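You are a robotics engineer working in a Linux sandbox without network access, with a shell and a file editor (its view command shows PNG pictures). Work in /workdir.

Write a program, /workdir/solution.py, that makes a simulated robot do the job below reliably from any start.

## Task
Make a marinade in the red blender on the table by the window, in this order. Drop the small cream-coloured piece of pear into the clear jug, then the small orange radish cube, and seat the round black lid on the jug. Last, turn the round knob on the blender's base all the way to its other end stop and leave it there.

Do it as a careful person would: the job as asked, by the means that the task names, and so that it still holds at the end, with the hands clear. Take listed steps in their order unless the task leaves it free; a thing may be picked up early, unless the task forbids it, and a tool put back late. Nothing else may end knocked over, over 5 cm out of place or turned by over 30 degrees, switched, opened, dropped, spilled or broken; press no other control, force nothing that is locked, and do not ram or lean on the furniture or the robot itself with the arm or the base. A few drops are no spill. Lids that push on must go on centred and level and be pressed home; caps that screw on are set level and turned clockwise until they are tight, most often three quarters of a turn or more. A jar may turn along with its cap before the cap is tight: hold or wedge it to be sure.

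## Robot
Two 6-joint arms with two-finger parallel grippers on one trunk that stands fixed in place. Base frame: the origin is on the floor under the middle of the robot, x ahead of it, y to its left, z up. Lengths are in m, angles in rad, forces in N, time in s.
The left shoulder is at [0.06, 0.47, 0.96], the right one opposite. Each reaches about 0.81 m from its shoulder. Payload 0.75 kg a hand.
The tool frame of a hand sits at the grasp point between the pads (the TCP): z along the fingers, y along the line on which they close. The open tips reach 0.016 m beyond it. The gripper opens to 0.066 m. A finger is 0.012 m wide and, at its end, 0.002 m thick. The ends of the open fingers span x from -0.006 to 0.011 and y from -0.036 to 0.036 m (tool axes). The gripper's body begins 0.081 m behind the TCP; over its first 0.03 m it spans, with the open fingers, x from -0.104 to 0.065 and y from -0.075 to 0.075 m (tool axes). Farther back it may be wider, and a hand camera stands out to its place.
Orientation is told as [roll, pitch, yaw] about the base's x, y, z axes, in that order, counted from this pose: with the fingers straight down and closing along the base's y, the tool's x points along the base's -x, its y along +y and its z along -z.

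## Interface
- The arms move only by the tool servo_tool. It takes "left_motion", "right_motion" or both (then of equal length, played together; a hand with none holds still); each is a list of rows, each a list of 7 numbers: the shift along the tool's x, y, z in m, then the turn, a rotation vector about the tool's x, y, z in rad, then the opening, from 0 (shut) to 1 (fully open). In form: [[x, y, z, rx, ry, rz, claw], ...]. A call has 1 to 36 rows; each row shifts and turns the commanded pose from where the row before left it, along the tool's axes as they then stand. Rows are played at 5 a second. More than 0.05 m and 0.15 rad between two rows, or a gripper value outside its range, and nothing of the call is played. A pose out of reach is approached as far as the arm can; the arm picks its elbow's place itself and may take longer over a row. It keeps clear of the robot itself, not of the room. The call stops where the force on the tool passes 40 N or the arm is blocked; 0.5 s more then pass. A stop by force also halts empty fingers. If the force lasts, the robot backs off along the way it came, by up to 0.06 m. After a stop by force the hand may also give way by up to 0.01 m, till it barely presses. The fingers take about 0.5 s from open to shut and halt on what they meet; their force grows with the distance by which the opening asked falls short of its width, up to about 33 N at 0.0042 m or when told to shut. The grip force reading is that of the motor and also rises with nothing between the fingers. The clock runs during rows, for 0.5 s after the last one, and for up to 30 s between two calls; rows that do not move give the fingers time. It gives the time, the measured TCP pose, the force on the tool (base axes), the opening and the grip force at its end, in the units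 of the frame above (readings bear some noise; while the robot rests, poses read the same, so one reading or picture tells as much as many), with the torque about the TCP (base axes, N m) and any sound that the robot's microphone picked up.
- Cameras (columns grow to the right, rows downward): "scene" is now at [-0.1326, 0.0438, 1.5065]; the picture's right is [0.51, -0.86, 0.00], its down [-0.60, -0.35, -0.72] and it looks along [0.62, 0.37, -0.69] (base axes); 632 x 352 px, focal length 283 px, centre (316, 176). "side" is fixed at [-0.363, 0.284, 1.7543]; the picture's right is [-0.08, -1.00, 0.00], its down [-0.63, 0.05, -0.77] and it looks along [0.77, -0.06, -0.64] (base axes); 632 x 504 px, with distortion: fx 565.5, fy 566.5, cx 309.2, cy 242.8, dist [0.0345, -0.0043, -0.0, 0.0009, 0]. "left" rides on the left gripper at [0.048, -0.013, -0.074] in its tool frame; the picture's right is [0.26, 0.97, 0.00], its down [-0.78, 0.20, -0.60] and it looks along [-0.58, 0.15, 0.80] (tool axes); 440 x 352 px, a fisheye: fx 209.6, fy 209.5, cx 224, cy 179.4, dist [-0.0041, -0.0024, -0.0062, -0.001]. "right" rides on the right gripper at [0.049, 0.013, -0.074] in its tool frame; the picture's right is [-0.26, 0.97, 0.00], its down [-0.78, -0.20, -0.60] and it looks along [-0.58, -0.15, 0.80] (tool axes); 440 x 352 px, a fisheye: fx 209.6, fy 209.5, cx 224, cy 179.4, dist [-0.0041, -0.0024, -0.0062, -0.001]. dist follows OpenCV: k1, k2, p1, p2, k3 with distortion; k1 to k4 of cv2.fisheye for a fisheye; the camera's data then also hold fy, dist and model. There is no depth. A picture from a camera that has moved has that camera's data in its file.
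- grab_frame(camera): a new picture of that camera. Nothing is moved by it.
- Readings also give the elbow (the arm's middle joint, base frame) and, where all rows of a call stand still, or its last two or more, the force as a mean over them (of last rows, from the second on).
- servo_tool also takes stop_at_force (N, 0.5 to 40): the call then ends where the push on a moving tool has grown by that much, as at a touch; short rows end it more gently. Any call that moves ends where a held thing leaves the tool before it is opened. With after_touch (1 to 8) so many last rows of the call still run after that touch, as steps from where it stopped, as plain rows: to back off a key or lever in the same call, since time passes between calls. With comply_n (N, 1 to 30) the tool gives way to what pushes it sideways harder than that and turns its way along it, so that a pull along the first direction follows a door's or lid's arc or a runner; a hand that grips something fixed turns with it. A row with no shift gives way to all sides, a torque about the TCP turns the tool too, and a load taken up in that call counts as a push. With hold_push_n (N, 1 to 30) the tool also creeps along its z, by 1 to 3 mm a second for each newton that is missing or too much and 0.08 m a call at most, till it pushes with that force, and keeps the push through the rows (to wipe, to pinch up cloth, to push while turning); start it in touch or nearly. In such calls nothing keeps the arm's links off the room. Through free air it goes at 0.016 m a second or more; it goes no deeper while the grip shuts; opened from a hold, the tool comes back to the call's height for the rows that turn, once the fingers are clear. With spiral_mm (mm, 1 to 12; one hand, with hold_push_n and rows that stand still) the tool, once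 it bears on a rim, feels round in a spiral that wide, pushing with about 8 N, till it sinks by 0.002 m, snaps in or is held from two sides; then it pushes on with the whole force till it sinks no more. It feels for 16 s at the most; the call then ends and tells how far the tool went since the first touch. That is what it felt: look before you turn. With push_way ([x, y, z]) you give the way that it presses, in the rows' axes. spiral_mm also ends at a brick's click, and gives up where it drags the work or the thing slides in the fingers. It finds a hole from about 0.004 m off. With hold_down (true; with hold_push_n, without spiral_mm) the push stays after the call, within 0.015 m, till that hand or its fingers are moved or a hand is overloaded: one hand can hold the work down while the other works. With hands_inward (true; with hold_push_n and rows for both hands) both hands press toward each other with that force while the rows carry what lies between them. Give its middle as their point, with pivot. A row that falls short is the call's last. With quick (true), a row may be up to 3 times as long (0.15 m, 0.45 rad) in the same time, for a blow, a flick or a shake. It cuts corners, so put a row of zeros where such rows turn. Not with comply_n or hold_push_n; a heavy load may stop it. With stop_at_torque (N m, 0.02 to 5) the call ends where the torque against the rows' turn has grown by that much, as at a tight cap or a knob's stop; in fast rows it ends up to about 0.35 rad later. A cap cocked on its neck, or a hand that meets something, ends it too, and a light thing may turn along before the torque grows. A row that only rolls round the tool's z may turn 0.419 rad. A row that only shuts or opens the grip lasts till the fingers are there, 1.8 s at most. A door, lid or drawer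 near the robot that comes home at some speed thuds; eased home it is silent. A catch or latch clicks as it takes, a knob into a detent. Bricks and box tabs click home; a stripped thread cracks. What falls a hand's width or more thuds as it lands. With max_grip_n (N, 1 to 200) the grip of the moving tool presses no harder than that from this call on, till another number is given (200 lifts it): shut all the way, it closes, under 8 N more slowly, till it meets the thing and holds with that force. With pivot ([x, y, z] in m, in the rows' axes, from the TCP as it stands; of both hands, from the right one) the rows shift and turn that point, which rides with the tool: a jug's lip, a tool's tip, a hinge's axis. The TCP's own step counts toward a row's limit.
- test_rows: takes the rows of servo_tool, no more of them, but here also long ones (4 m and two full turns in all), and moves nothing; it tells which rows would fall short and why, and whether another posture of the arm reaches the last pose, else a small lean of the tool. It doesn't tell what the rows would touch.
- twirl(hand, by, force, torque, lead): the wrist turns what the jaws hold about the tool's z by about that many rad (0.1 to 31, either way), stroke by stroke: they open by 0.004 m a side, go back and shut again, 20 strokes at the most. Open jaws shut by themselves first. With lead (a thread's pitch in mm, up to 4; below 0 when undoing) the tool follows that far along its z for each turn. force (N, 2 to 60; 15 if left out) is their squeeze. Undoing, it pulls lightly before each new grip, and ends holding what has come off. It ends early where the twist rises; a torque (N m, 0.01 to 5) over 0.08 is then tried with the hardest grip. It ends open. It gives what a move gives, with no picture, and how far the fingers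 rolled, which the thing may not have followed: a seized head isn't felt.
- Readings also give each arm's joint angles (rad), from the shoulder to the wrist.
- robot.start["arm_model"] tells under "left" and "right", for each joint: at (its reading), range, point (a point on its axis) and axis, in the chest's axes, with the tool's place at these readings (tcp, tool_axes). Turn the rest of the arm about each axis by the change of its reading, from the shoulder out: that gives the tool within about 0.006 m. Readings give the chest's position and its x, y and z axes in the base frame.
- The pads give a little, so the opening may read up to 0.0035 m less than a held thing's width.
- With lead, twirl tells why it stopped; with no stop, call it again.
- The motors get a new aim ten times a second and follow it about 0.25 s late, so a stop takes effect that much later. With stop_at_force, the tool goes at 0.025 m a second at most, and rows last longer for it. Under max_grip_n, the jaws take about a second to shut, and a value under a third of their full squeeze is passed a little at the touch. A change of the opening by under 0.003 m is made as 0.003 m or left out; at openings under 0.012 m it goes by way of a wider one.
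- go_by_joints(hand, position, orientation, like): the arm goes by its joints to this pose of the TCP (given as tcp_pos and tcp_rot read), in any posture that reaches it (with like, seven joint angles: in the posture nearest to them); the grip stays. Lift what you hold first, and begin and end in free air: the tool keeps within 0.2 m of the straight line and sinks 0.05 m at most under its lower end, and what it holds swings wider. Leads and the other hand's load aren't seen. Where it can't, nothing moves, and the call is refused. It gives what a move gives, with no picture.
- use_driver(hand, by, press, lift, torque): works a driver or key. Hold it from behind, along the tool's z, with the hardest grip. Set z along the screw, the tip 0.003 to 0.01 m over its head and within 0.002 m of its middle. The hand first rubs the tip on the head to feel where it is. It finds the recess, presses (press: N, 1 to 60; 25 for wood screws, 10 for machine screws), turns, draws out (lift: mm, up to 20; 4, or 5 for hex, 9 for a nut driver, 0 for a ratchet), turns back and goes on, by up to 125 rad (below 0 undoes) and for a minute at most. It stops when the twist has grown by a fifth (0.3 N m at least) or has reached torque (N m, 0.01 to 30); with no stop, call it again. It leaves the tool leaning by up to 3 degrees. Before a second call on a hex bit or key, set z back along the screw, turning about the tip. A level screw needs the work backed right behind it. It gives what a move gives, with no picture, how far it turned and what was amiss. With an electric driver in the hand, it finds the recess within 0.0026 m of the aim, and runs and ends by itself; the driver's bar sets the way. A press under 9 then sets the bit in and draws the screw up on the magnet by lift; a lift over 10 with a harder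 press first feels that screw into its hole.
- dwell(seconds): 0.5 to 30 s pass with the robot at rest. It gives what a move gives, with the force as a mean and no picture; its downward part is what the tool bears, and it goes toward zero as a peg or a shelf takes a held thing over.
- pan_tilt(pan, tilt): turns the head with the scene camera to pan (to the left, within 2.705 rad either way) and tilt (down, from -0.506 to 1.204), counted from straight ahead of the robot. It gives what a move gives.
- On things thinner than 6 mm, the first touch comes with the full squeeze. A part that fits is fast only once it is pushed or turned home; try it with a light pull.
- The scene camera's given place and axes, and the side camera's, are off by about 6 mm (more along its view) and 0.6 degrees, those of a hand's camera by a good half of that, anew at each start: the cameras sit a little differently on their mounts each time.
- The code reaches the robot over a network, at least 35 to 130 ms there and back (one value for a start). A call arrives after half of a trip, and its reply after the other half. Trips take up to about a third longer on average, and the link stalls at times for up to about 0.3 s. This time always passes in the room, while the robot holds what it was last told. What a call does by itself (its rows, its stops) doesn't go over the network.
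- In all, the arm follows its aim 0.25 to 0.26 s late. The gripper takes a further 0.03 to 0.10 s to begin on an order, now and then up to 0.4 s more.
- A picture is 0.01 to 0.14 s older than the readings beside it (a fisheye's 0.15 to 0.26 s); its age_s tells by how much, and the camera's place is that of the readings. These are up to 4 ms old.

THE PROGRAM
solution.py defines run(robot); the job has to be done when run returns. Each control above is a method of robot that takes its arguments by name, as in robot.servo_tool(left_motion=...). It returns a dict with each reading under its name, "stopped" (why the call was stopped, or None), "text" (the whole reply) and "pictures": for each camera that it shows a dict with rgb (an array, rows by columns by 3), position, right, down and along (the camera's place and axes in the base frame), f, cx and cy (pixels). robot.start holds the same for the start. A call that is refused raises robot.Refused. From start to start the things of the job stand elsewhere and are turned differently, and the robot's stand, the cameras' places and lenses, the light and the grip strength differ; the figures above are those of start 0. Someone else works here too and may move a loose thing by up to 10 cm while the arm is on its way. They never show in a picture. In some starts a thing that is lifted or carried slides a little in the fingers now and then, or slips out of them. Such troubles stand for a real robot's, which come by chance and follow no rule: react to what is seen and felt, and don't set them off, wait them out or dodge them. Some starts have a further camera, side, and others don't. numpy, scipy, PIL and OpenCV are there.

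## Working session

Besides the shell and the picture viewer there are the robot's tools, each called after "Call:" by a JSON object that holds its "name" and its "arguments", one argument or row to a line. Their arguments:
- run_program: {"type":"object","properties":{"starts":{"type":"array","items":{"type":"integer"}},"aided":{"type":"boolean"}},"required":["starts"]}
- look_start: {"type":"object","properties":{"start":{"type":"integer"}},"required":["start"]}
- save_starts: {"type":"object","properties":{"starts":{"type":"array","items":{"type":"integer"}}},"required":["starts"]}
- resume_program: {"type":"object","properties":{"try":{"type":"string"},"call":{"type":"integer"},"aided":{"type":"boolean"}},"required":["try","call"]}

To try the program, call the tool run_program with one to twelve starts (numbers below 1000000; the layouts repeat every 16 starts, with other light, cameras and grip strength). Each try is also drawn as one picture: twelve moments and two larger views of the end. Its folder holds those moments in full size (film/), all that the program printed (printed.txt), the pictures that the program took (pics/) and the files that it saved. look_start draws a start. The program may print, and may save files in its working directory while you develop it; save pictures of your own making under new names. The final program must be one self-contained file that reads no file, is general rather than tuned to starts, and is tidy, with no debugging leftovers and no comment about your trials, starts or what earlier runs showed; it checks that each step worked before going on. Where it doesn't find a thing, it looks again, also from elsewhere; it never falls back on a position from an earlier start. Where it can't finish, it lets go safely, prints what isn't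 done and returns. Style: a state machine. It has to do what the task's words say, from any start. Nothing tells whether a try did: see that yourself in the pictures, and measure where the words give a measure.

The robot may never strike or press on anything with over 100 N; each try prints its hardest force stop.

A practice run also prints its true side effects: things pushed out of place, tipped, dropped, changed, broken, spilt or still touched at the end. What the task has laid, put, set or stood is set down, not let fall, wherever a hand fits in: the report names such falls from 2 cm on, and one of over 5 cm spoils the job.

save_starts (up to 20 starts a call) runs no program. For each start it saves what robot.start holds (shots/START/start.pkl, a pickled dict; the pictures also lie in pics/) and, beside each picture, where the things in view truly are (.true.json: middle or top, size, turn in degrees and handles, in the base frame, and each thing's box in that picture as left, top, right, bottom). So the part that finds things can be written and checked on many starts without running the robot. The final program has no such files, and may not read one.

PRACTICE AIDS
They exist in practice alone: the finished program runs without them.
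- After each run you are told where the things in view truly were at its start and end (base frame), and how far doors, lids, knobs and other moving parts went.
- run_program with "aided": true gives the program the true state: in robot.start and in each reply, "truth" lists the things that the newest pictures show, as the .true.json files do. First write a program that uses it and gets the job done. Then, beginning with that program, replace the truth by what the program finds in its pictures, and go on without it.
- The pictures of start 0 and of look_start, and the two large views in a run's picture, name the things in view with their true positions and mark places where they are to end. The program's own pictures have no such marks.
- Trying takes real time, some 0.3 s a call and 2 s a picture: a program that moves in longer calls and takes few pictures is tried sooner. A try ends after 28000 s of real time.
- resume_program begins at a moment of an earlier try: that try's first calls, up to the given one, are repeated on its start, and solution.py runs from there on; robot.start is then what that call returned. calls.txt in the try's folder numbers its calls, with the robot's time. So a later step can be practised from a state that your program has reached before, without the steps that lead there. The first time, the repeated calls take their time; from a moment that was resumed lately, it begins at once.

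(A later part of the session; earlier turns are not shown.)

View /workdir/pics/scenes0.png

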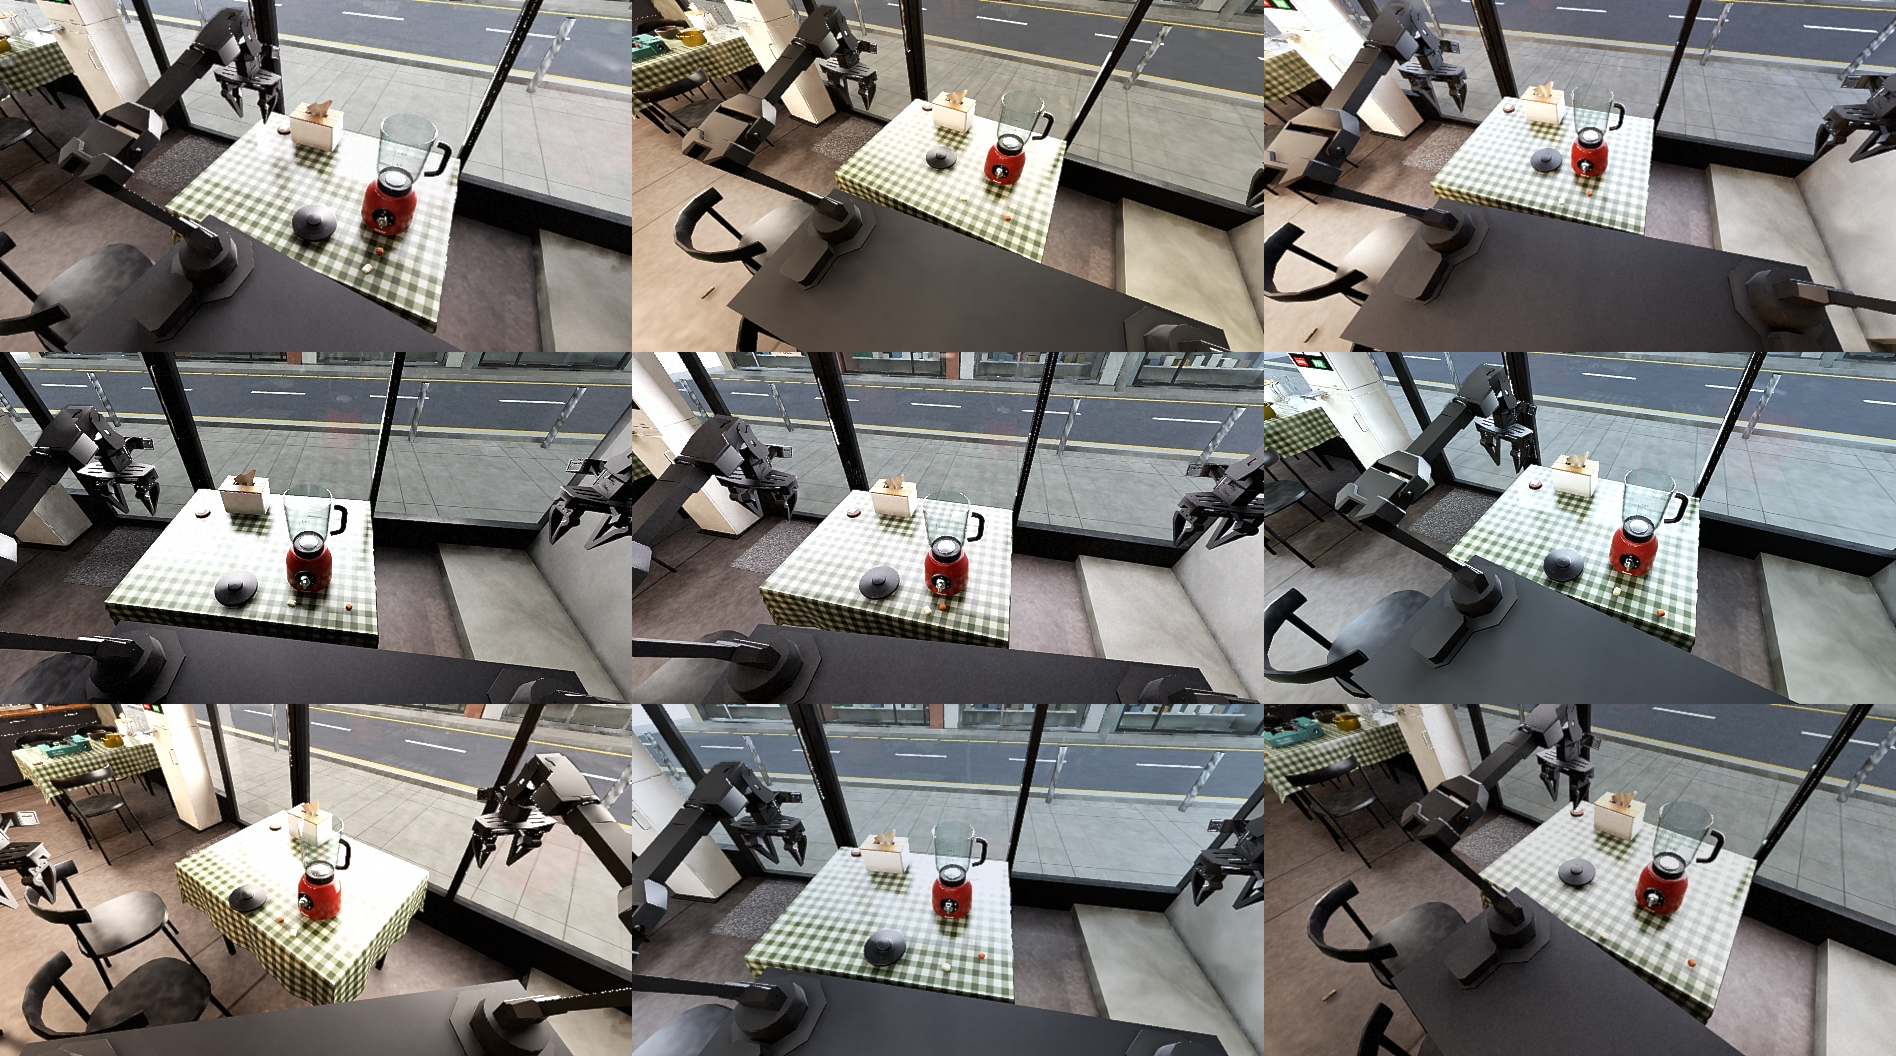

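View /workdir/pics/scenes1.png

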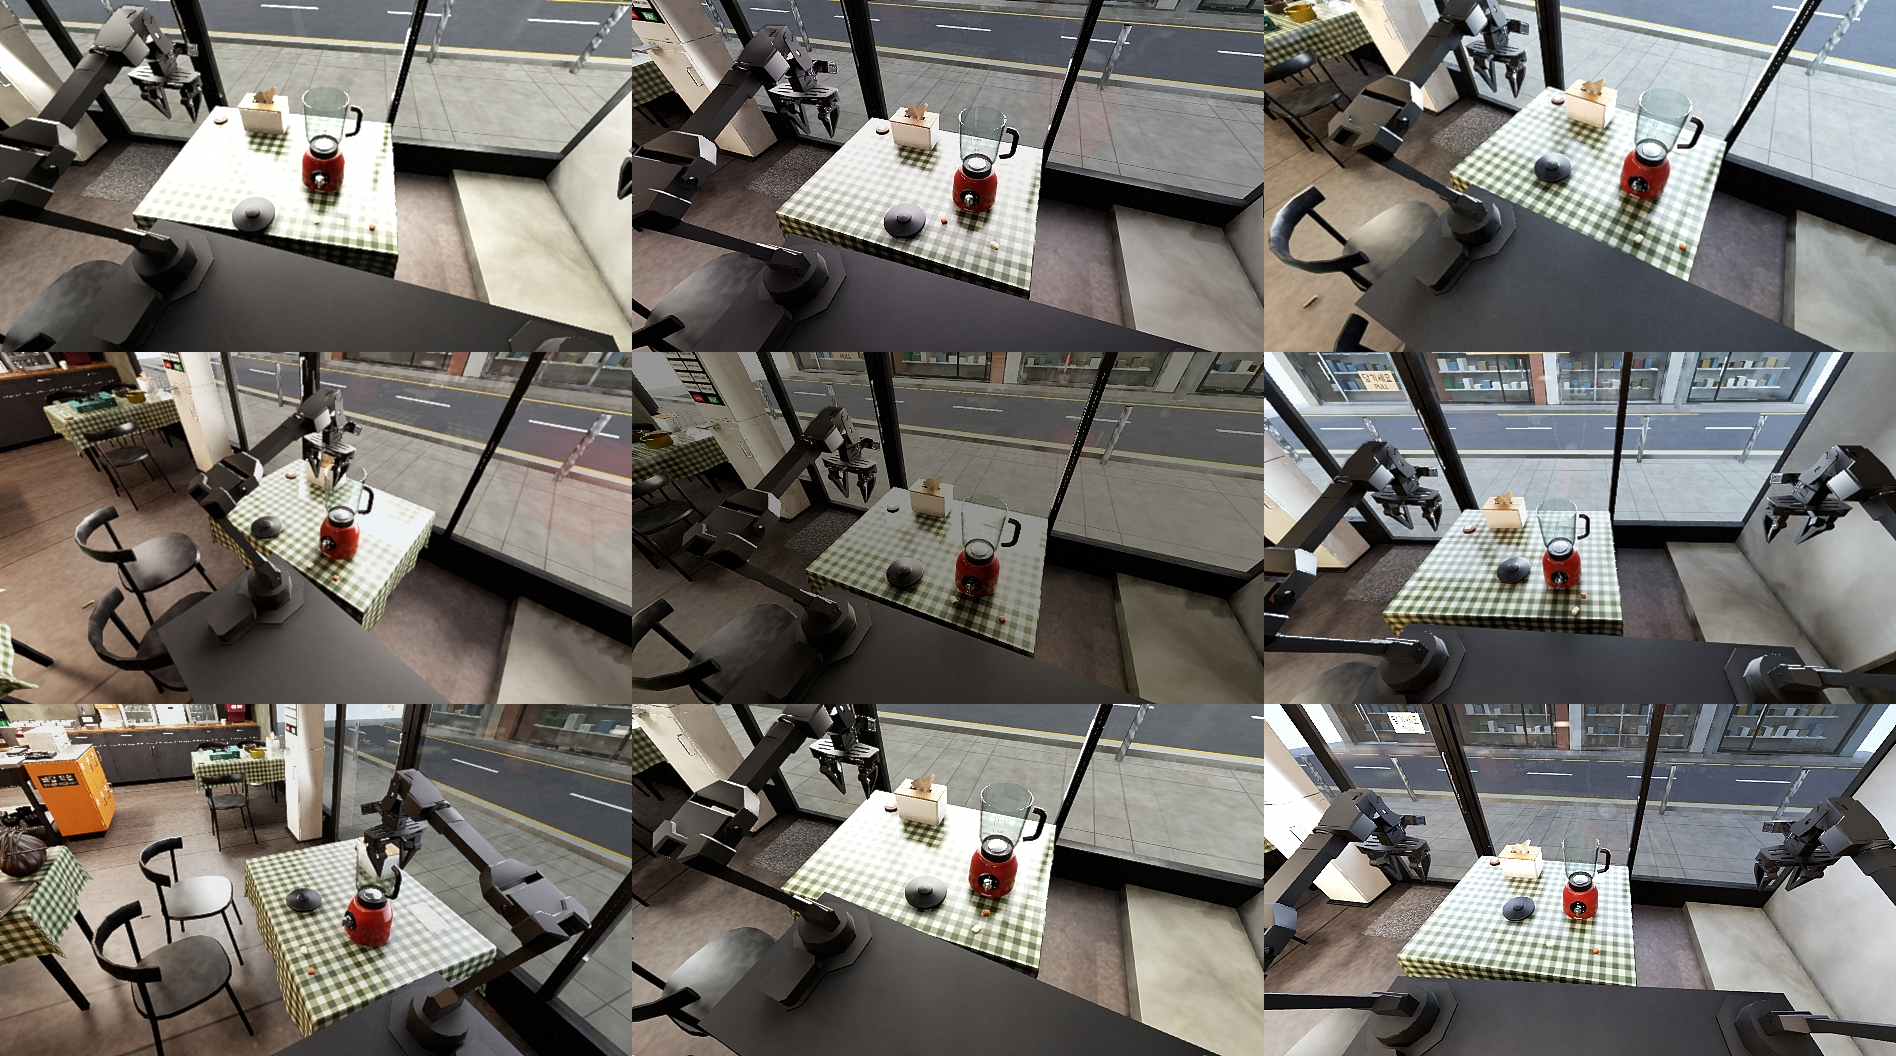

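```bash
cd /workdir; python3 -c "
from PIL import Image
import json
W=Image.new('RGB',(480*4,480*2))
for i,s in enumerate([0,1,3,6,9,12,13,15]):
    im=Image.open(f'shots/{s}/pics/000_side.png')
    T={t['name']:t for t in json.load(open(f'shots/{s}/pics/000_side.true.json'))['things']}
    b=T['blender speed dial']['box']; cx=(b[0]+b[2])//2; cy=(b[1]+b[3])//2-30
    W.paste(im.crop((cx-120,cy-120,cx+120,cy+120)).resize((480,480),Image.LANCZOS),((i%4)*480,(i//4)*480))
W.save('pics/sides.png')
"
```

```text
(no output)
```

View /workdir/pics/sides.png

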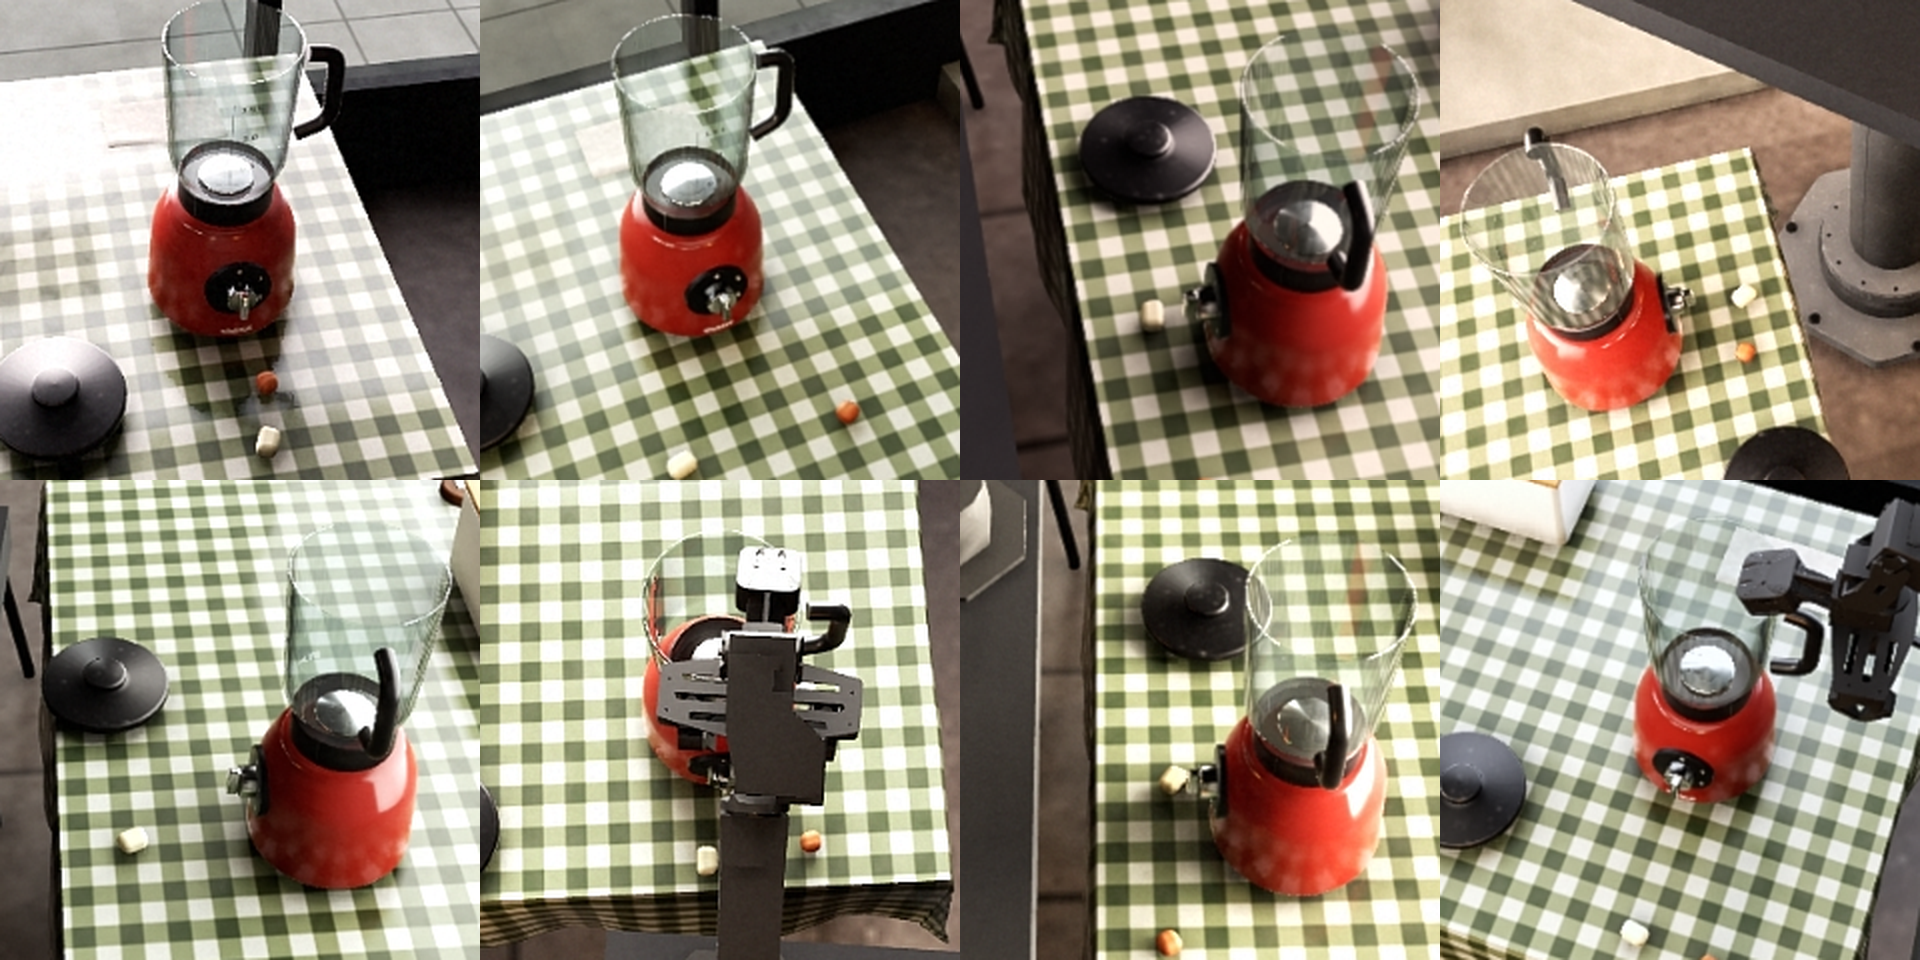

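```bash
cd /workdir; cat > cam.py <<'E'
import numpy as np, cv2, json, pickle
class Cam:
    def __init__(s,p):
        s.p=np.array(p['position'],float)
        R=np.array([p['right'],p['down'],p['along']],float).T
        u,_,vt=np.linalg.svd(R); s.R=u@vt
        s.f=np.array([p['f'],p.get('fy',p['f'])]); s.c=np.array([p['cx'],p['cy']])
        s.model=p.get('model'); s.d=np.array(p.get('dist',[0]*5),float); s.rgb=p.get('rgb')
    def proj(s,P):
        q=(np.asarray(P,float)-s.p)@s.R
        x,y,z=q[...,0],q[...,1],q[...,2]
        if s.model=='fisheye':
            r=np.hypot(x,y)+1e-12; t=np.arctan2(r,z); t2=t*t
            td=t*(1+t2*(s.d[0]+t2*(s.d[1]+t2*(s.d[2]+t2*s.d[3]))))
            u=np.stack([x,y],-1)*(td/r)[...,None]
        else:
            u=np.stack([x/z,y/z],-1); r2=(u**2).sum(-1)
            u=u*(1+r2*(s.d[0]+r2*s.d[1]))[...,None]
        return u*s.f+s.c
    def ray(s,uv):
        u=(np.asarray(uv,float)-s.c)/s.f
        if s.model=='fisheye':
            td=np.linalg.norm(u,axis=-1)+1e-12; t=td.copy()
            for _ in range(12):
                t2=t*t; t=td/(1+t2*(s.d[0]+t2*(s.d[1]+t2*(s.d[2]+t2*s.d[3]))))
            d=np.concatenate([u*(np.sin(t)/td)[...,None],np.cos(t)[...,None]],-1)
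        else:
            v=u.copy()
            for _ in range(8):
                r2=(v**2).sum(-1); v=u/(1+r2*(s.d[0]+r2*s.d[1]))[...,None]
            d=np.concatenate([v,np.ones(v.shape[:-1]+(1,))],-1); d/=np.linalg.norm(d,axis=-1,keepdims=True)
        return d@s.R.T
    def onz(s,uv,z):
        d=s.ray(uv); return s.p+d*((z-s.p[2])/d[...,2])[...,None]
def load(s): return pickle.load(open(f'shots/{s}/start.pkl','rb'))
def truth(s,c): return {t['name']:t for t in json.load(open(f'shots/{s}/pics/000_{c}.true.json'))['things']}
def rect(c,z,x0,x1,y0,y1,res):
    X,Y=np.meshgrid(np.arange(x1,x0,-res),np.arange(y1,y0,-res),indexing='ij')
    uv=c.proj(np.stack([X,Y,np.full_like(X,z)],-1)).astype(np.float32)
    return cv2.remap(c.rgb,uv[...,0],uv[...,1],cv2.INTER_CUBIC)
E
python3 -c "
from cam import *
from PIL import Image
for s in range(8):
    d=load(s)
    for c in ['scene','side','left']:
        C=Cam(d['pictures'][c]); T=truth(s,c); o=[]
        for n in ['pear piece','radish cube','blender lid']:
            if n in T:
                b=np.array(T[n]['box'],float); o.append(np.round((b[:2]+b[2:])/2-C.proj(T[n]['centre']),1).tolist())
        print(s,c,o,C.f,C.c)
d=load(0)
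ims=[rect(Cam(d['pictures'][c]),0.75,0.0,1.1,-0.3,0.95,0.002) for c in ['scene','side','left']]
Image.fromarray(np.hstack(ims)).save('pics/rect.png')
C=Cam(load(2)['pictures']['scene'])
print(C.onz([[545,267],[200,213],[78,338]],0.833))
"
```

```text
0 scene [[-0.1, 3.4], [-0.3, 3.5], [-0.0, 4.7]] [283.2 283.2] [316. 176.]
0 side [[-2.3, -0.4], [-1.8, -0.6], [-2.0, -0.1]] [565.5 566.5] [309.2 242.8]
0 left [[1.8, -15.2], [-0.2, -15.4], [-0.2, -11.5]] [209.6 209.5] [224.  179.4]
1 scene [[-3.5, 0.7], [-3.7, 0.2], [-3.4, 1.8]] [218.3 218.3] [316. 176.]
1 side [[2.0, 2.7], [1.3, 2.3], [1.1, 4.3]] [578.1 579.2] [309.2 242.8]
1 left [[-5.4, 3.6], [-4.9, 6.2], [9.7, 1.0]] [209.6 209.5] [224.  179.4]Traceback (most recent call last):
  File "<string>", line 10, in <module>
    b=np.array(T[n]['box'],float); o.append(np.round((b[:2]+b[2:])/2-C.proj(T[n]['centre']),1).tolist())
               ~~~~^^^^^^^
KeyError: 'box'
```

View /workdir/pics/rect.png

```text
The path /workdir/pics/rect.png does not exist. Please provide a valid path.
```

```bash
cd /workdir; python3 -c "
from cam import *
from PIL import Image
for s in range(10):
    d=load(s)
    for c in ['scene','left']:
        C=Cam(d['pictures'][c]); T=truth(s,c); o=[]
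        for n in ['pear piece','radish cube','blender lid']:
            if n in T and 'box' in T[n]:
                b=np.array(T[n]['box'],float); o.append(np.round((b[:2]+b[2:])/2-C.proj(T[n]['centre']),1).tolist())
        print(s,c,o)
d=load(0)
ims=[rect(Cam(d['pictures'][c]),0.75,0.0,1.1,-0.3,0.95,0.002) for c in ['scene','side','left']]
Image.fromarray(np.hstack(ims)).save('pics/rect.png')
C=Cam(load(2)['pictures']['scene'])
print(C.onz([[545,267],[200,213],[78,338]],0.833))
"
```

```text
0 scene [[-0.1, 3.4], [-0.3, 3.5], [-0.0, 4.7]]
0 left [[1.8, -15.2], [-0.2, -15.4], [-0.2, -11.5]]
1 scene [[-3.5, 0.7], [-3.7, 0.2], [-3.4, 1.8]]
1 left [[-5.4, 3.6], [-4.9, 6.2], [9.7, 1.0]]
2 scene [[-0.1, -1.9], [0.1, -0.9]]
2 left [[-6.8, -3.9], [-8.0, -4.8], [-10.3, -7.2]]
3 scene [[-1.7, 0.5], [-2.3, -0.4], [-1.6, 2.0]]
3 left [[4.4, 1.7], [4.6, 2.5], [5.2, -1.2]]
4 scene [[0.0, 1.7], [-0.1, 1.8], [-1.5, 3.0]]
4 left [[-20.9, -1.4], [-20.4, -0.4], [-18.3, -6.9]]
5 scene [[2.6, -3.5], [2.6, -2.6], [2.2, -2.1]]
5 left [[-7.7, 19.2], [-7.9, 20.7], [-7.8, 12.1]]
6 scene [[0.0, -0.3], [0.2, 0.1], [0.6, 0.6]]
6 left [[11.2, 0.1], [11.1, 0.4]]
7 scene [[-1.6, 1.4], [-1.3, 1.3], [-2.4, 2.4]]
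7 left [[7.5, 2.9], [9.0, 3.2], [7.5, -0.4]]
8 scene [[-0.6, 2.4], [-1.1, 2.6], [-0.8, 2.4]]
8 left [[1.4, 2.3], [1.8, 3.2], [4.2, 1.4]]
9 scene [[-0.0, 0.3], [0.2, 0.3], [-0.1, 1.0]]
9 left [[4.1, -2.3], [4.3, -3.7], [2.6, -0.4]]
[[ 0.18655312 -0.61460039  0.833     ]
 [ 0.14508585  0.48697573  0.833     ]
 [-0.23313646  0.59728407  0.833     ]]
```

View /workdir/pics/rect.png

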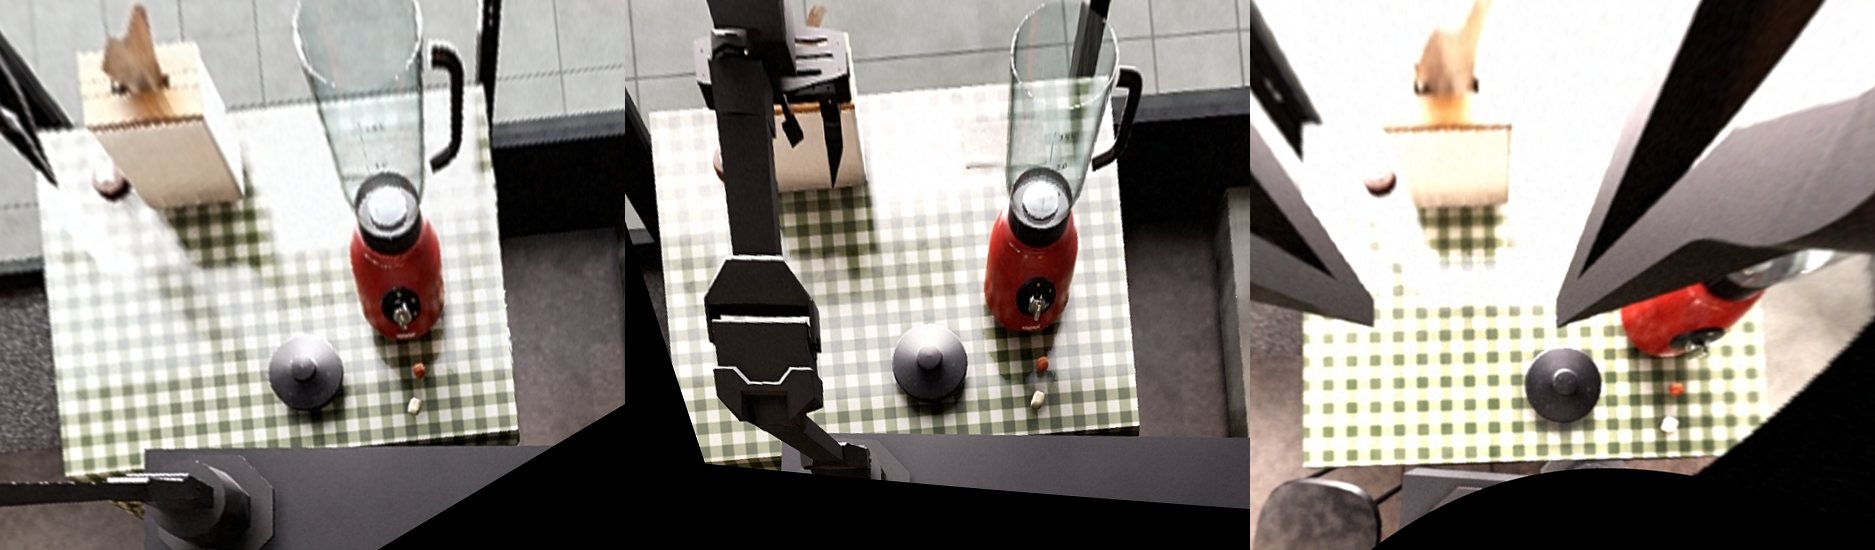

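```bash
cd /workdir; mkdir -p exp; cat > exp/lib0.py <<'E'
import numpy as np, pickle, time
from scipy.spatial.transform import Rotation as Rot
np.set_printoptions(precision=4,suppress=True,linewidth=200)
DOWN=np.diag([-1.,1,-1])
def rpy2R(r): return Rot.from_euler('xyz',r).as_matrix()@DOWN
def R2rpy(R): return Rot.from_matrix(R@DOWN).as_euler('xyz')
def rv(v): return Rot.from_rotvec(v).as_matrix()
def lg(R): return Rot.from_matrix(R).as_rotvec()
def aim(yaw,tilt,roll=0): return rv([0,0,yaw])@rv([0,-tilt,0])@DOWN@rv([0,0,roll])
LOG=[]
class Arm:
    def __init__(s,robot,h):
        s.r=robot; s.h=h; s.upd(robot.start); s.cp=s.p.copy(); s.cR=s.R.copy(); s.g=1.0
    def upd(s,o):
        s.o=o; h=s.h
        if h+'_tcp_pos' in o:
            s.p=np.array(o[h+'_tcp_pos']); s.R=rpy2R(o[h+'_tcp_rot']); s.q=np.array(o[h+'_joint angles'])
    def rows(s,p,R,g,step=0.03,rstep=0.12,p0=None,R0=None):
        p0=s.cp if p0 is None else p0; R0=s.cR if R0 is None else R0
        w=lg(R0.T@R); d=np.asarray(p)-p0
        n=max(1,int(np.ceil(max(np.linalg.norm(d)/step,np.linalg.norm(w)/rstep))))
        out=[]
        for i in range(n):
            Ri=R0@rv(w*i/n); out.append([*(Ri.T@d/n),*(w/n),g])
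        return [[float(x) for x in r] for r in out]
    def go(s,p=None,R=None,g=None,step=0.03,rstep=0.12,extra=0,tag='',**kw):
        p=s.cp if p is None else np.array(p,float); R=s.cR if R is None else R; g=s.g if g is None else g
        rows=s.rows(p,R,g,step,rstep)+[[0,0,0,0,0,0,g]]*extra
        for i in range(0,len(rows),36):
            o=s.r.servo_tool(**{s.h+'_motion':rows[i:i+36]},**kw); s.upd(o)
        s.cp=p; s.cR=R; s.g=g
        print(tag,'t',o['time'],'cmd',p,'err',(s.p-p)*1000,'rot',np.degrees(lg(s.R@R.T)).round(1),'F',o[s.h+'_force'],'T',o[s.h+'_ft_torque'],'w',o[s.h+'_grip_width'],o[s.h+'_grip_force'],'q',s.q,o['stopped'],list(o['pictures']))
        return o
    def pic(s,cam=None,tag=''):
        o=s.r.grab_frame(camera=cam or s.h)
        LOG.append((tag,o,dict(p=s.p,R=s.R,q=s.q,cp=s.cp,cR=s.cR,g=s.g)))
        return o
def save(): pickle.dump(LOG,open('log.pkl','wb'))
def tr(o): return {t['name']:t for t in o['truth']}
E
cat > exp/e1.py <<'E'
def run(robot):
    print(robot.start.keys()); print(robot.start['truth'])
    A=Arm(robot,'left')
    o=A.go(extra=2); print(o['text']); print(o.keys())
    A.go(extra=2); A.go(extra=2)
    o=A.pic(); print(o['text']); print(o.keys())
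    A.go([0.35,0.40,1.0],aim(0,0)); A.pic()
    A.go(extra=2); A.go(extra=2)
    A.go([0.354,0.336,0.90],aim(0,0)); A.pic()
    A.go([0.354,0.336,0.83],aim(0,0)); A.pic()
    A.go([0.354,0.336,0.95],aim(0,0)); A.pic()
    A.go([0.29,0.13,0.95],aim(0,0)); A.pic()
    A.go([0.29,0.13,0.85],aim(0,0)); A.pic()
    A.go([0.33,0.135,0.88],aim(0,0.6)); A.pic()
    A.go([0.36,0.135,0.865],aim(0,0.8)); A.pic(); A.pic('scene'); A.pic('side')
    A.go([0.30,0.135,0.95],aim(0,0.3)); A.pic()
    A.go([0.33,0.2,1.2],aim(0,0)); A.pic()
    A.go([0.508,0.146,1.2],aim(0,0)); A.pic()
    A.go([0.508,0.146,1.15],aim(0,0)); A.pic(); A.pic('scene'); A.pic('side')
    A.go([0.508,0.146,1.2],aim(0,0))
    save()
E
cat exp/lib0.py exp/e1.py > solution.py
```

```text
(no output)
```

Call:
{"name": "run_program", "arguments": {
  "starts": [0],
  "aided": true
}}

```text
start 0: the program ran to its end; ended at 25 s after 35 calls; force stops 0; side effects: none; picture: runs/002_start0/film.png
truly, at the start (base frame, m): pear piece middle [0.291, 0.122, 0.759], turned -16.0 degrees; blender jug middle [0.511, 0.121, 1.003], turned -85.0 degrees; radish cube middle [0.362, 0.113, 0.76], turned 23.0 degrees; blender lid middle [0.354, 0.336, 0.769], turned 72.0 degrees; blender speed dial middle [0.416, 0.137, 0.835], turned to 0.0 degrees (shut 0.0, open 120.0)
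truly, at the end (base frame, m): pear piece middle [0.291, 0.122, 0.759], turned -16.0 degrees; blender jug middle [0.511, 0.121, 1.003], turned -85.0 degrees; radish cube middle [0.362, 0.113, 0.76], turned 23.0 degrees; blender lid middle [0.354, 0.336, 0.769], turned 72.0 degrees; blender speed dial middle [0.416, 0.137, 0.835], turned to 0.0 degrees (shut 0.0, open 120.0); blender drive middle [0.508, 0.146, 0.896], turned to 0.0 degrees (shut 0.0, open 180.0); blender middle [0.508, 0.146, 0.825], turned -85.0 degrees
truly, parts that move: blender speed dial turns from 0 (shut) to 120 (open) degrees: 0 at the start, 0 to 0 on the way, 0 at the end; blender drive turns from 0 (shut) to 180 (open) degrees: 0 at the start, 0 to 0 on the way, 0 at the end
63 -0.003  1.358  0.236] None []
 t 7.6 cmd [0.35 0.4  1.  ] err [0.2 1.9 3.9] rot [ 0.1 -0.4  0.2] F [1.3, 1.9, 6.5] T [0.0, 0.37, -0.02] w 0.0661 0.1 q [ 0.232 -0.185  0.     1.963 -0.003  1.358  0.236] None []
 t 9.0 cmd [0.354 0.336 0.9  ] err [3.1 2.  4.8] rot [ 0.2 -0.4  0.2] F [3.1, 0.4, 5.8] T [0.1, 0.3, -0.01] w 0.0661 0.1 q [ 0.422  0.024  0.     2.086 -0.007  1.03   0.428] None []
 t 10.2 cmd [0.354 0.336 0.83 ] err [3.7 0.9 5.6] rot [ 0.2 -0.3  0.2] F [3.2, -0.2, 6.4] T [0.11, 0.3, 0.02] w 0.0661 0.0 q [ 0.424  0.175  0.     2.169 -0.009  0.794  0.433] None []
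 t 11.6 cmd [0.354 0.336 0.95 ] err [ -3.2   1.  -11.3] rot [1.1 1.5 0.2] F [-0.9, 1.6, -8.8] T [-0.16, -0.23, 0.02] w 0.0661 0.1 q [ 0.433 -0.023  0.     2.018 -0.007  1.18   0.438] None []
 t 13.8 cmd [0.29 0.13 0.95] err [ 0.6  4.9 -1.7] rot [ 0.6 -0.2  0.1] F [-7.9, 13.4, -3.6] T [-0.21, -0.25, -0.07] w 0.0661 0.1 q [ 0.972  0.216  0.     1.667 -0.009  1.267  0.976] None []
 t 15.2 cmd [0.29 0.13 0.85] err [2.7 0.3 3.1] rot [ 0.2 -0.5  0. ] F [2.8, -3.0, 5.5] T [0.27, 0.08, -0.07] w 0.0661 0.0 q [ 0.976  0.361  0.     1.798 -0.01   0.981  0.981] None []
 t 16.8 cmd [0.33  0.135 0.88 ] err [  1.1   3.  -11.4] rot [1.8 0.8 0.4] F [6.8, -13.4, -4.5] T [0.22, 0.07, 0.24] w 0.0661 0.1 q [ 1.127  0.3    0.     1.974 -0.796  0.798  1.676] None []
 t 17.8 cmd [0.36  0.135 0.865] err [ 2.1 -1.   2.3] rot [ 0.  -0.2  0.3] F [1.0, -3.0, 5.2] T [0.08, 0.06, 0.14] w 0.0661 0.0 q [ 1.131  0.36   0.     2.004 -1.178  0.784  2.019] None []
 t 19.5 cmd [0.3   0.135 0.95 ] err [ -0.8   1.9 -15.6] rot [ 2.2  0.3 -0.3] F [-1.4, 0.5, -8.5] T [-0.22, -0.16, -0.12] w 0.0661 0.1 q [ 1.082  0.173  0.     1.808 -0.316  1.072  1.211] None []
 t 21.9 cmd [0.33 0.2  1.2 ] err [-2.5 -0.9 -0.7] rot [ 0.5 -0.2  0.2] F [-14.7, 13.7, -18.4] T [-0.06, -0.2, 0.07] w 0.0661 0.0 q [ 0.796  0.239  0.     0.763 -0.01   2.145  0.794] None []
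 t 22.7 cmd [0.508 0.146 1.2  ] err [-163.2   47.8   -0.7] rot [ 0.5 -0.1  0.2] F [-16.0, 14.6, -20.9] T [-0.13, -0.27, 0.06] w 0.0661 0.0 q [ 0.773  0.333  0.     0.616 -0.009  2.199  0.771] None []
 t 23.7 cmd [0.508 0.146 1.15 ] err [-156.3   43.   -11.2] rot [1.5 1.  0.2] F [15.3, -16.1, 12.7] T [0.21, 0.14, 0.05] w 0.0661 0.1 q [ 0.77   0.239  0.     0.986 -0.007  1.946  0.77 ] None []
 t 24.8 cmd [0.508 0.146 1.2  ] err [-161.1   47.1   -2.3] rot [ 0.3 -0.3  0.2] F [-15.1, 14.2, -19.0] T [-0.23, -0.1, -0.04] w 0.0661 0.1 q [ 0.771  0.332  0.     0.625 -0.009  2.187  0.768] None []
```

```bash
cd /workdir; ls runs runs/002_start0 runs/002_start0/pics; head -c 4500 runs/002_start0/printed.txt | tail -c 3300; cat > mont.py <<'E'
import sys,pickle,numpy as np
from PIL import Image,ImageDraw
def mont(ims,cols,out,scale=1,labels=None):
    w=max(i.shape[1] for i in ims); h=max(i.shape[0] for i in ims)
    w=int(w*scale);h=int(h*scale)
    W=Image.new('RGB',(w*cols,h*((len(ims)+cols-1)//cols)))
    for k,i in enumerate(ims):
        I=Image.fromarray(i); I=I.resize((int(I.width*scale),int(I.height*scale)),Image.LANCZOS)
        ImageDraw.Draw(I).text((3,3),str(labels[k] if labels else k),fill=(255,255,0))
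        W.paste(I,((k%cols)*w,(k//cols)*h))
    W.save(out,quality=90)
if __name__=='__main__':
    L=pickle.load(open(sys.argv[1]+'/log.pkl','rb'))
    ims=[];lab=[]
    for k,(t,o,a) in enumerate(L):
        for c,p in o['pictures'].items():
            if c in sys.argv[2].split(','): ims.append(p['rgb']); lab.append(f'{k} {t}')
    mont(ims,4,'pics/m.jpg',labels=lab)
E
python3 mont.py runs/002_start0 left
```

```text
runs:
002_start0

runs/002_start0:
calls.txt
film
film.png
log.pkl
pics
printed.txt
solution.py

runs/002_start0/pics:
000_left.json
000_left.png
000_right.json
000_right.png
000_scene.json
000_scene.png
000_side.json
000_side.png
004_left.json
004_left.png
007_left.json
007_left.png
011_left.json
011_left.png
013_left.json
013_left.png
016_left.json
016_left.png
018_left.json
018_left.png
020_left.json
020_left.png
023_left.json
023_left.png
025_left.json
025_left.png
026_scene.json
026_scene.png
027_side.json
027_side.png
029_left.json
029_left.png
031_left.json
031_left.png
033_left.json
033_left.png
036_left.json
036_left.png
037_scene.json
037_scene.png
038_side.json
038_side.png
27, 0.138, 0.834], 'now': 0.0, 'shut_open': [0.0, 120.0]}]
 t 1.2 cmd [0.3002 0.4696 1.1572] err [ 0.  -0.1 -0.1] rot [0. 0. 0.] F [0.5, -0.4, 1.7] T [0.09, 0.01, 0.04] w 0.0661 0.0 q [ 0.002 -0.337  0.     1.588  0.002  1.901 -0.003] None []
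time: 1.2
left_tcp_pos: [0.3002, 0.4695, 1.1571]
left_tcp_rot: [-0.001, 0.009, -0.003]
left_force: [0.5, -0.4, 1.7]
left_mean force: [1.49, -0.13, 1.24]
left_ft_torque: [0.09, 0.01, 0.04]
left_grip_width: 0.0661
left_grip_force: 0.0
left_joint angles: [0.002, -0.337, 0.0, 1.588, 0.002, 1.901, -0.003]
left_elbow: [0.0168, 0.47, 1.2631]
right_tcp_pos: [0.3003, -0.4701, 1.1575]
right_tcp_rot: [-0.002, 0.007, -0.002]
right_force: [-1.3, -0.9, -1.8]
right_mean force: [-1.36, -1.21, -1.82]
right_ft_torque: [0.09, -0.02, 0.03]
right_grip_width: 0.0661
right_grip_force: 0.0
right_joint angles: [0.002, -0.337, 0.0, 1.587, -0.002, 1.899, 0.002]
right_elbow: [0.0171, -0.4701, 1.2628]
left joints allow a turn about the tool's z of: [2.967, -2.967]
chest position: [0.0002, 0.0001, 0.9602]
chest axes: [[1.0, 0.0, 0.0], [0.0, 1.0, 0.0], [0.0, 0.0, 1.0]]
head pan, tilt: [0.532, 0.766]
dict_keys(['stopped', 'text', 'time', 'left_tcp_pos', 'left_tcp_rot', 'left_force', 'left_mean force', 'left_ft_torque', 'left_grip_width', 'left_grip_force', 'left_joint angles', 'left_elbow', 'right_tcp_pos', 'right_tcp_rot', 'right_force', 'right_mean force', 'right_ft_torque', 'right_grip_width', 'right_grip_force', 'right_joint angles', 'right_elbow', "left joints allow a turn about the tool's z of", 'chest position', 'chest axes', 'head pan, tilt', 'truth', 'pictures'])
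 t 2.3 cmd [0.3002 0.4696 1.1572] err [ 0.  -0.1 -0.1] rot [0. 0. 0.] F [1.7, -0.1, 2.0] T [0.11, 0.03, -0.01] w 0.0661 0.0 q [ 0.002 -0.337  0.     1.588  0.002  1.901 -0.003] None []
 t 3.5 cmd [0.3002 0.4696 1.1572] err [ 0.  -0.1 -0.1] rot [0. 0. 0.] F [1.4, -0.9, 1.6] T [0.1, -0.01, 0.04] w 0.0661 0.0 q [ 0.002 -0.337  0.     1.588  0.002  1.901 -0.003] None []
taken
dict_keys(['stopped', 'text', 'taken', 'truth', 'pictures'])
 t 5.3 cmd [0.35 0.4  1.  ] err [-0.3  2.3  5.2] rot [ 0.1 -0.4  0.2] F [2.0, 0.7, 6.3] T [-0.02, 0.29, -0.03] w 0.0661 0.1 q [ 0.232 -0.187  0.     1.962 -0.003  1.361  0.236] None []
 t 6.5 cmd [0.35 0.4  1.  ] err [0.2 1.9 3.9] rot [ 0.1 -0.4  0.2] F [2.1, 0.7, 6.1] T [-0.02, 0.37, 0.01] w 0.0661 0.0 q [ 0.232 -0.185  0.     1.963 -0.003  1.358  0.236] None []
 t 7.6 cmd [0.35 0.4  1.  ] err [0.2 1.9 3.9] rot [ 0.1 -0.4  0.2] F [1.3, 1.9, 6.5] T [0.0, 0.37, -0.02] w 0.0661 0.1 q [ 0.232 -0.185  0.     1.963 -0.003  1.358  0.236] None []
 t 9.0 cmd [0.354 0.336 0.9  ] err [3.1 2.  4.8] rot [ 0.2 -0.4  0.2] F [3.1, 0.4, 5.8] T [0.1, 0.3, -0.01] w 0.0661 0.1 q [ 0.422  0.024  0.     2.086 -0.007  1.03   0.428] None []
 t 10.2 cmd [0.354 0.336 0.83 ] err [3.7 0.9 5.6] rot [ 0.2 -0.3  0.2] F [3.2, -0.2, 6.4] T [0.11, 0.3, 0.02] w 0.0661 0.0 q [ 0.424  0.175  0.     2.169 -0.009  0.794  0.433] None []
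 t 11.6 cmd [0.354 0.336 0.95 ] err [ -3.2   1.  -11.3] rot [1.1 1.5 0.2] F [-0.9, 1.6, -8.8] T [-0.16, -0.23, 0.02] w 0.0661 0.1 q [ 0.433 -0.023  0.     2.018 -0.007  1.18   0.438] None []
 t 13.8 cmd [0.29 0.13 0.95] err [ 0.6  4.9 -1.7] rot [ 0.6 -0.2  0.1] F [-7.9, 13.4, -3.6] T [-0.21, -0.25, -0.07] w 0.0661 0.1 q [ 0.972  0.216  0.     1
```

View /workdir/pics/m.jpg

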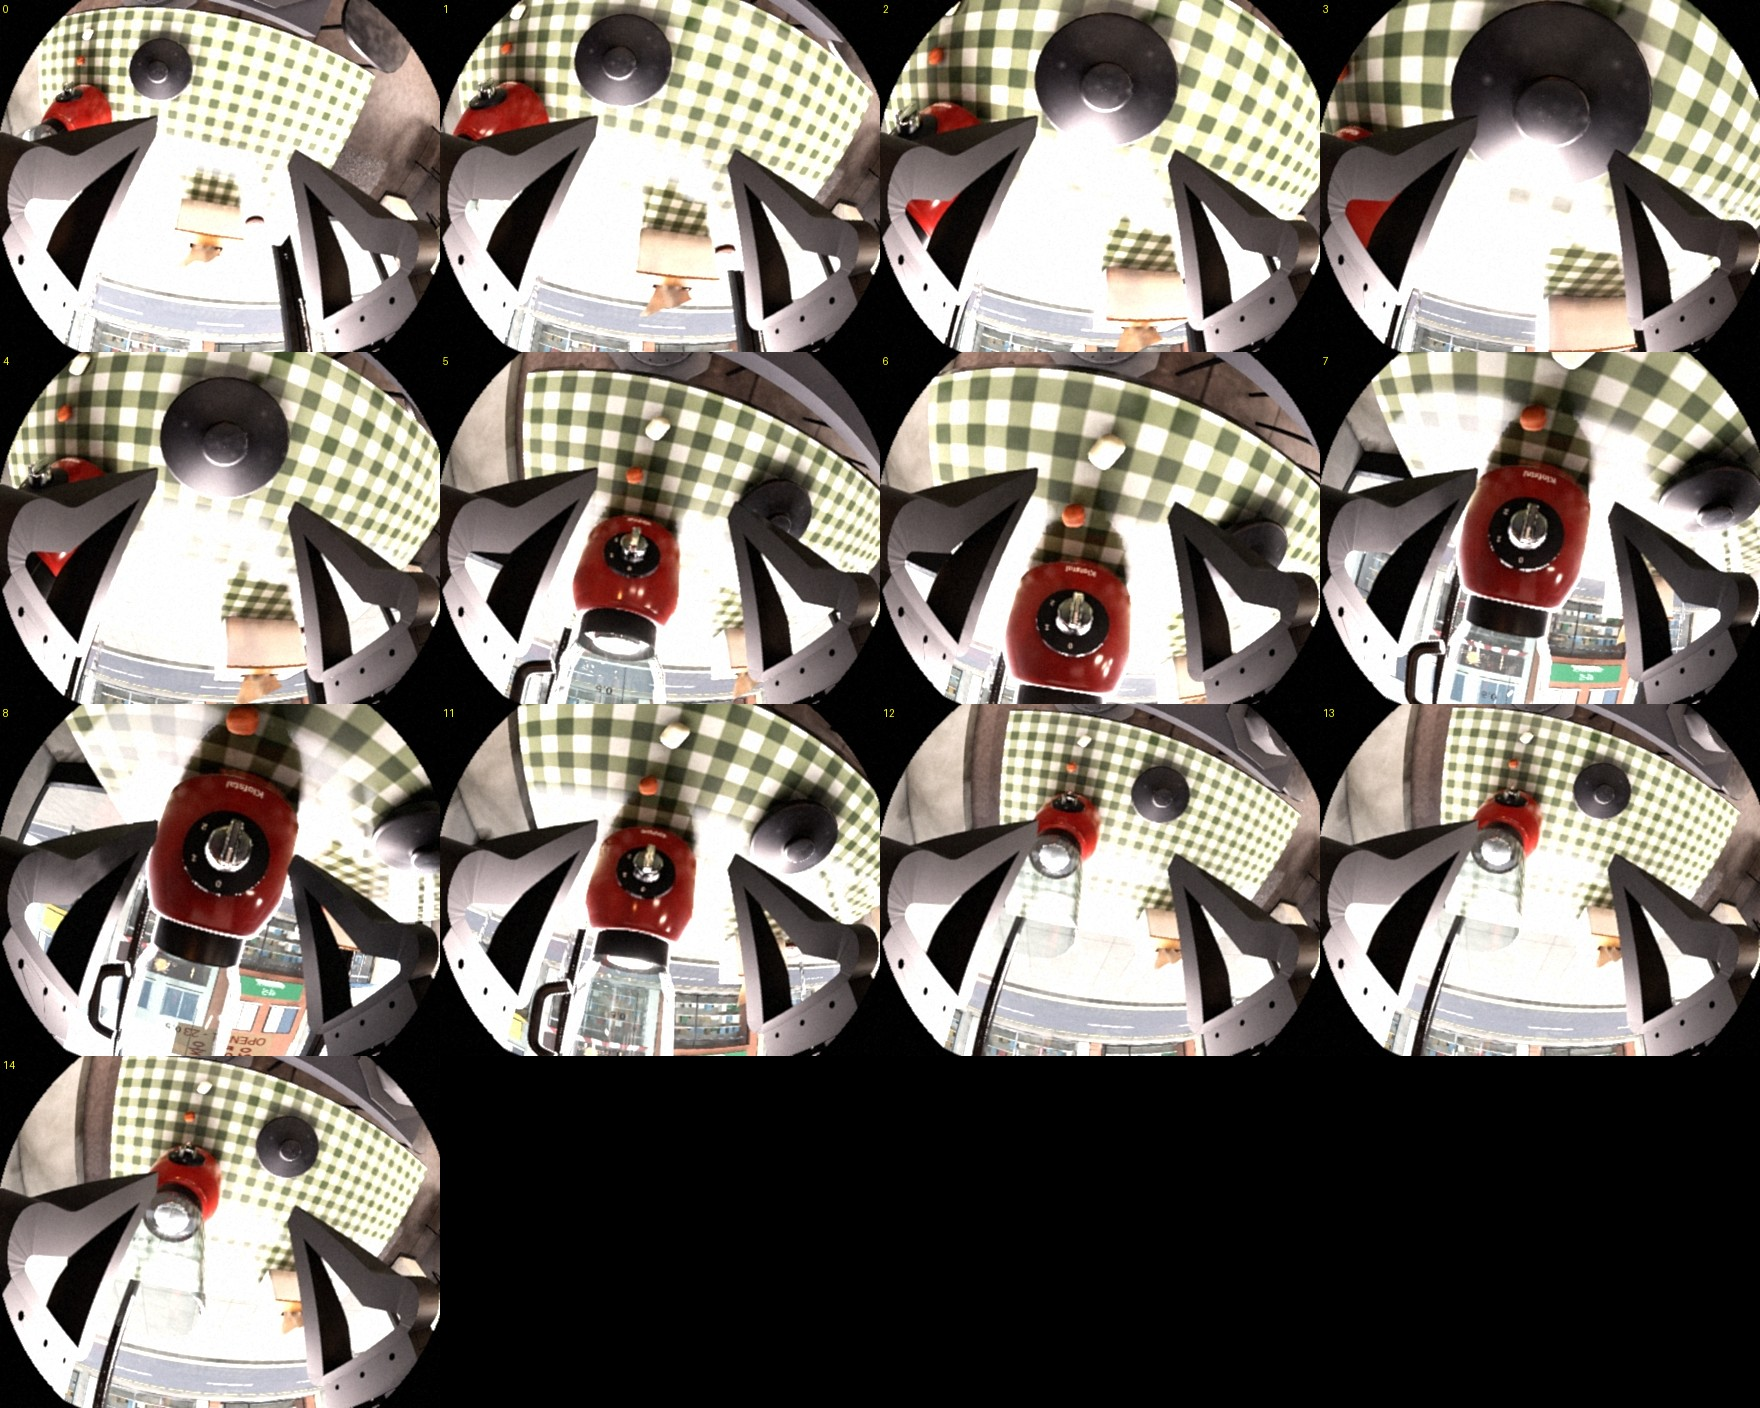

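```bash
cd /workdir; python3 -c "
import pickle,cv2
from mont import *
L=pickle.load(open('runs/002_start0/log.pkl','rb'))
def c(k,x,y,r):
    im=list(L[k][1]['pictures'].values())[0]['rgb']
    return cv2.resize(im[max(0,y-r):y+r,x-r:x+r],(600,600),interpolation=cv2.INTER_CUBIC)
mont([c(8,225,140,65),c(6,195,265,55),c(3,232,110,110),c(10,340,300,130),c(9,370,190,90),c(4,30,120,30)],3,'pics/m.jpg')
"; cat runs/002_start0/calls.txt | head -8
```

```text
1 1.2 s servo_tool
2 2.3 s servo_tool
3 3.5 s servo_tool
4 3.5 s grab_frame
5 5.3 s servo_tool
6 5.3 s grab_frame
7 6.5 s servo_tool
8 7.6 s servo_tool
```

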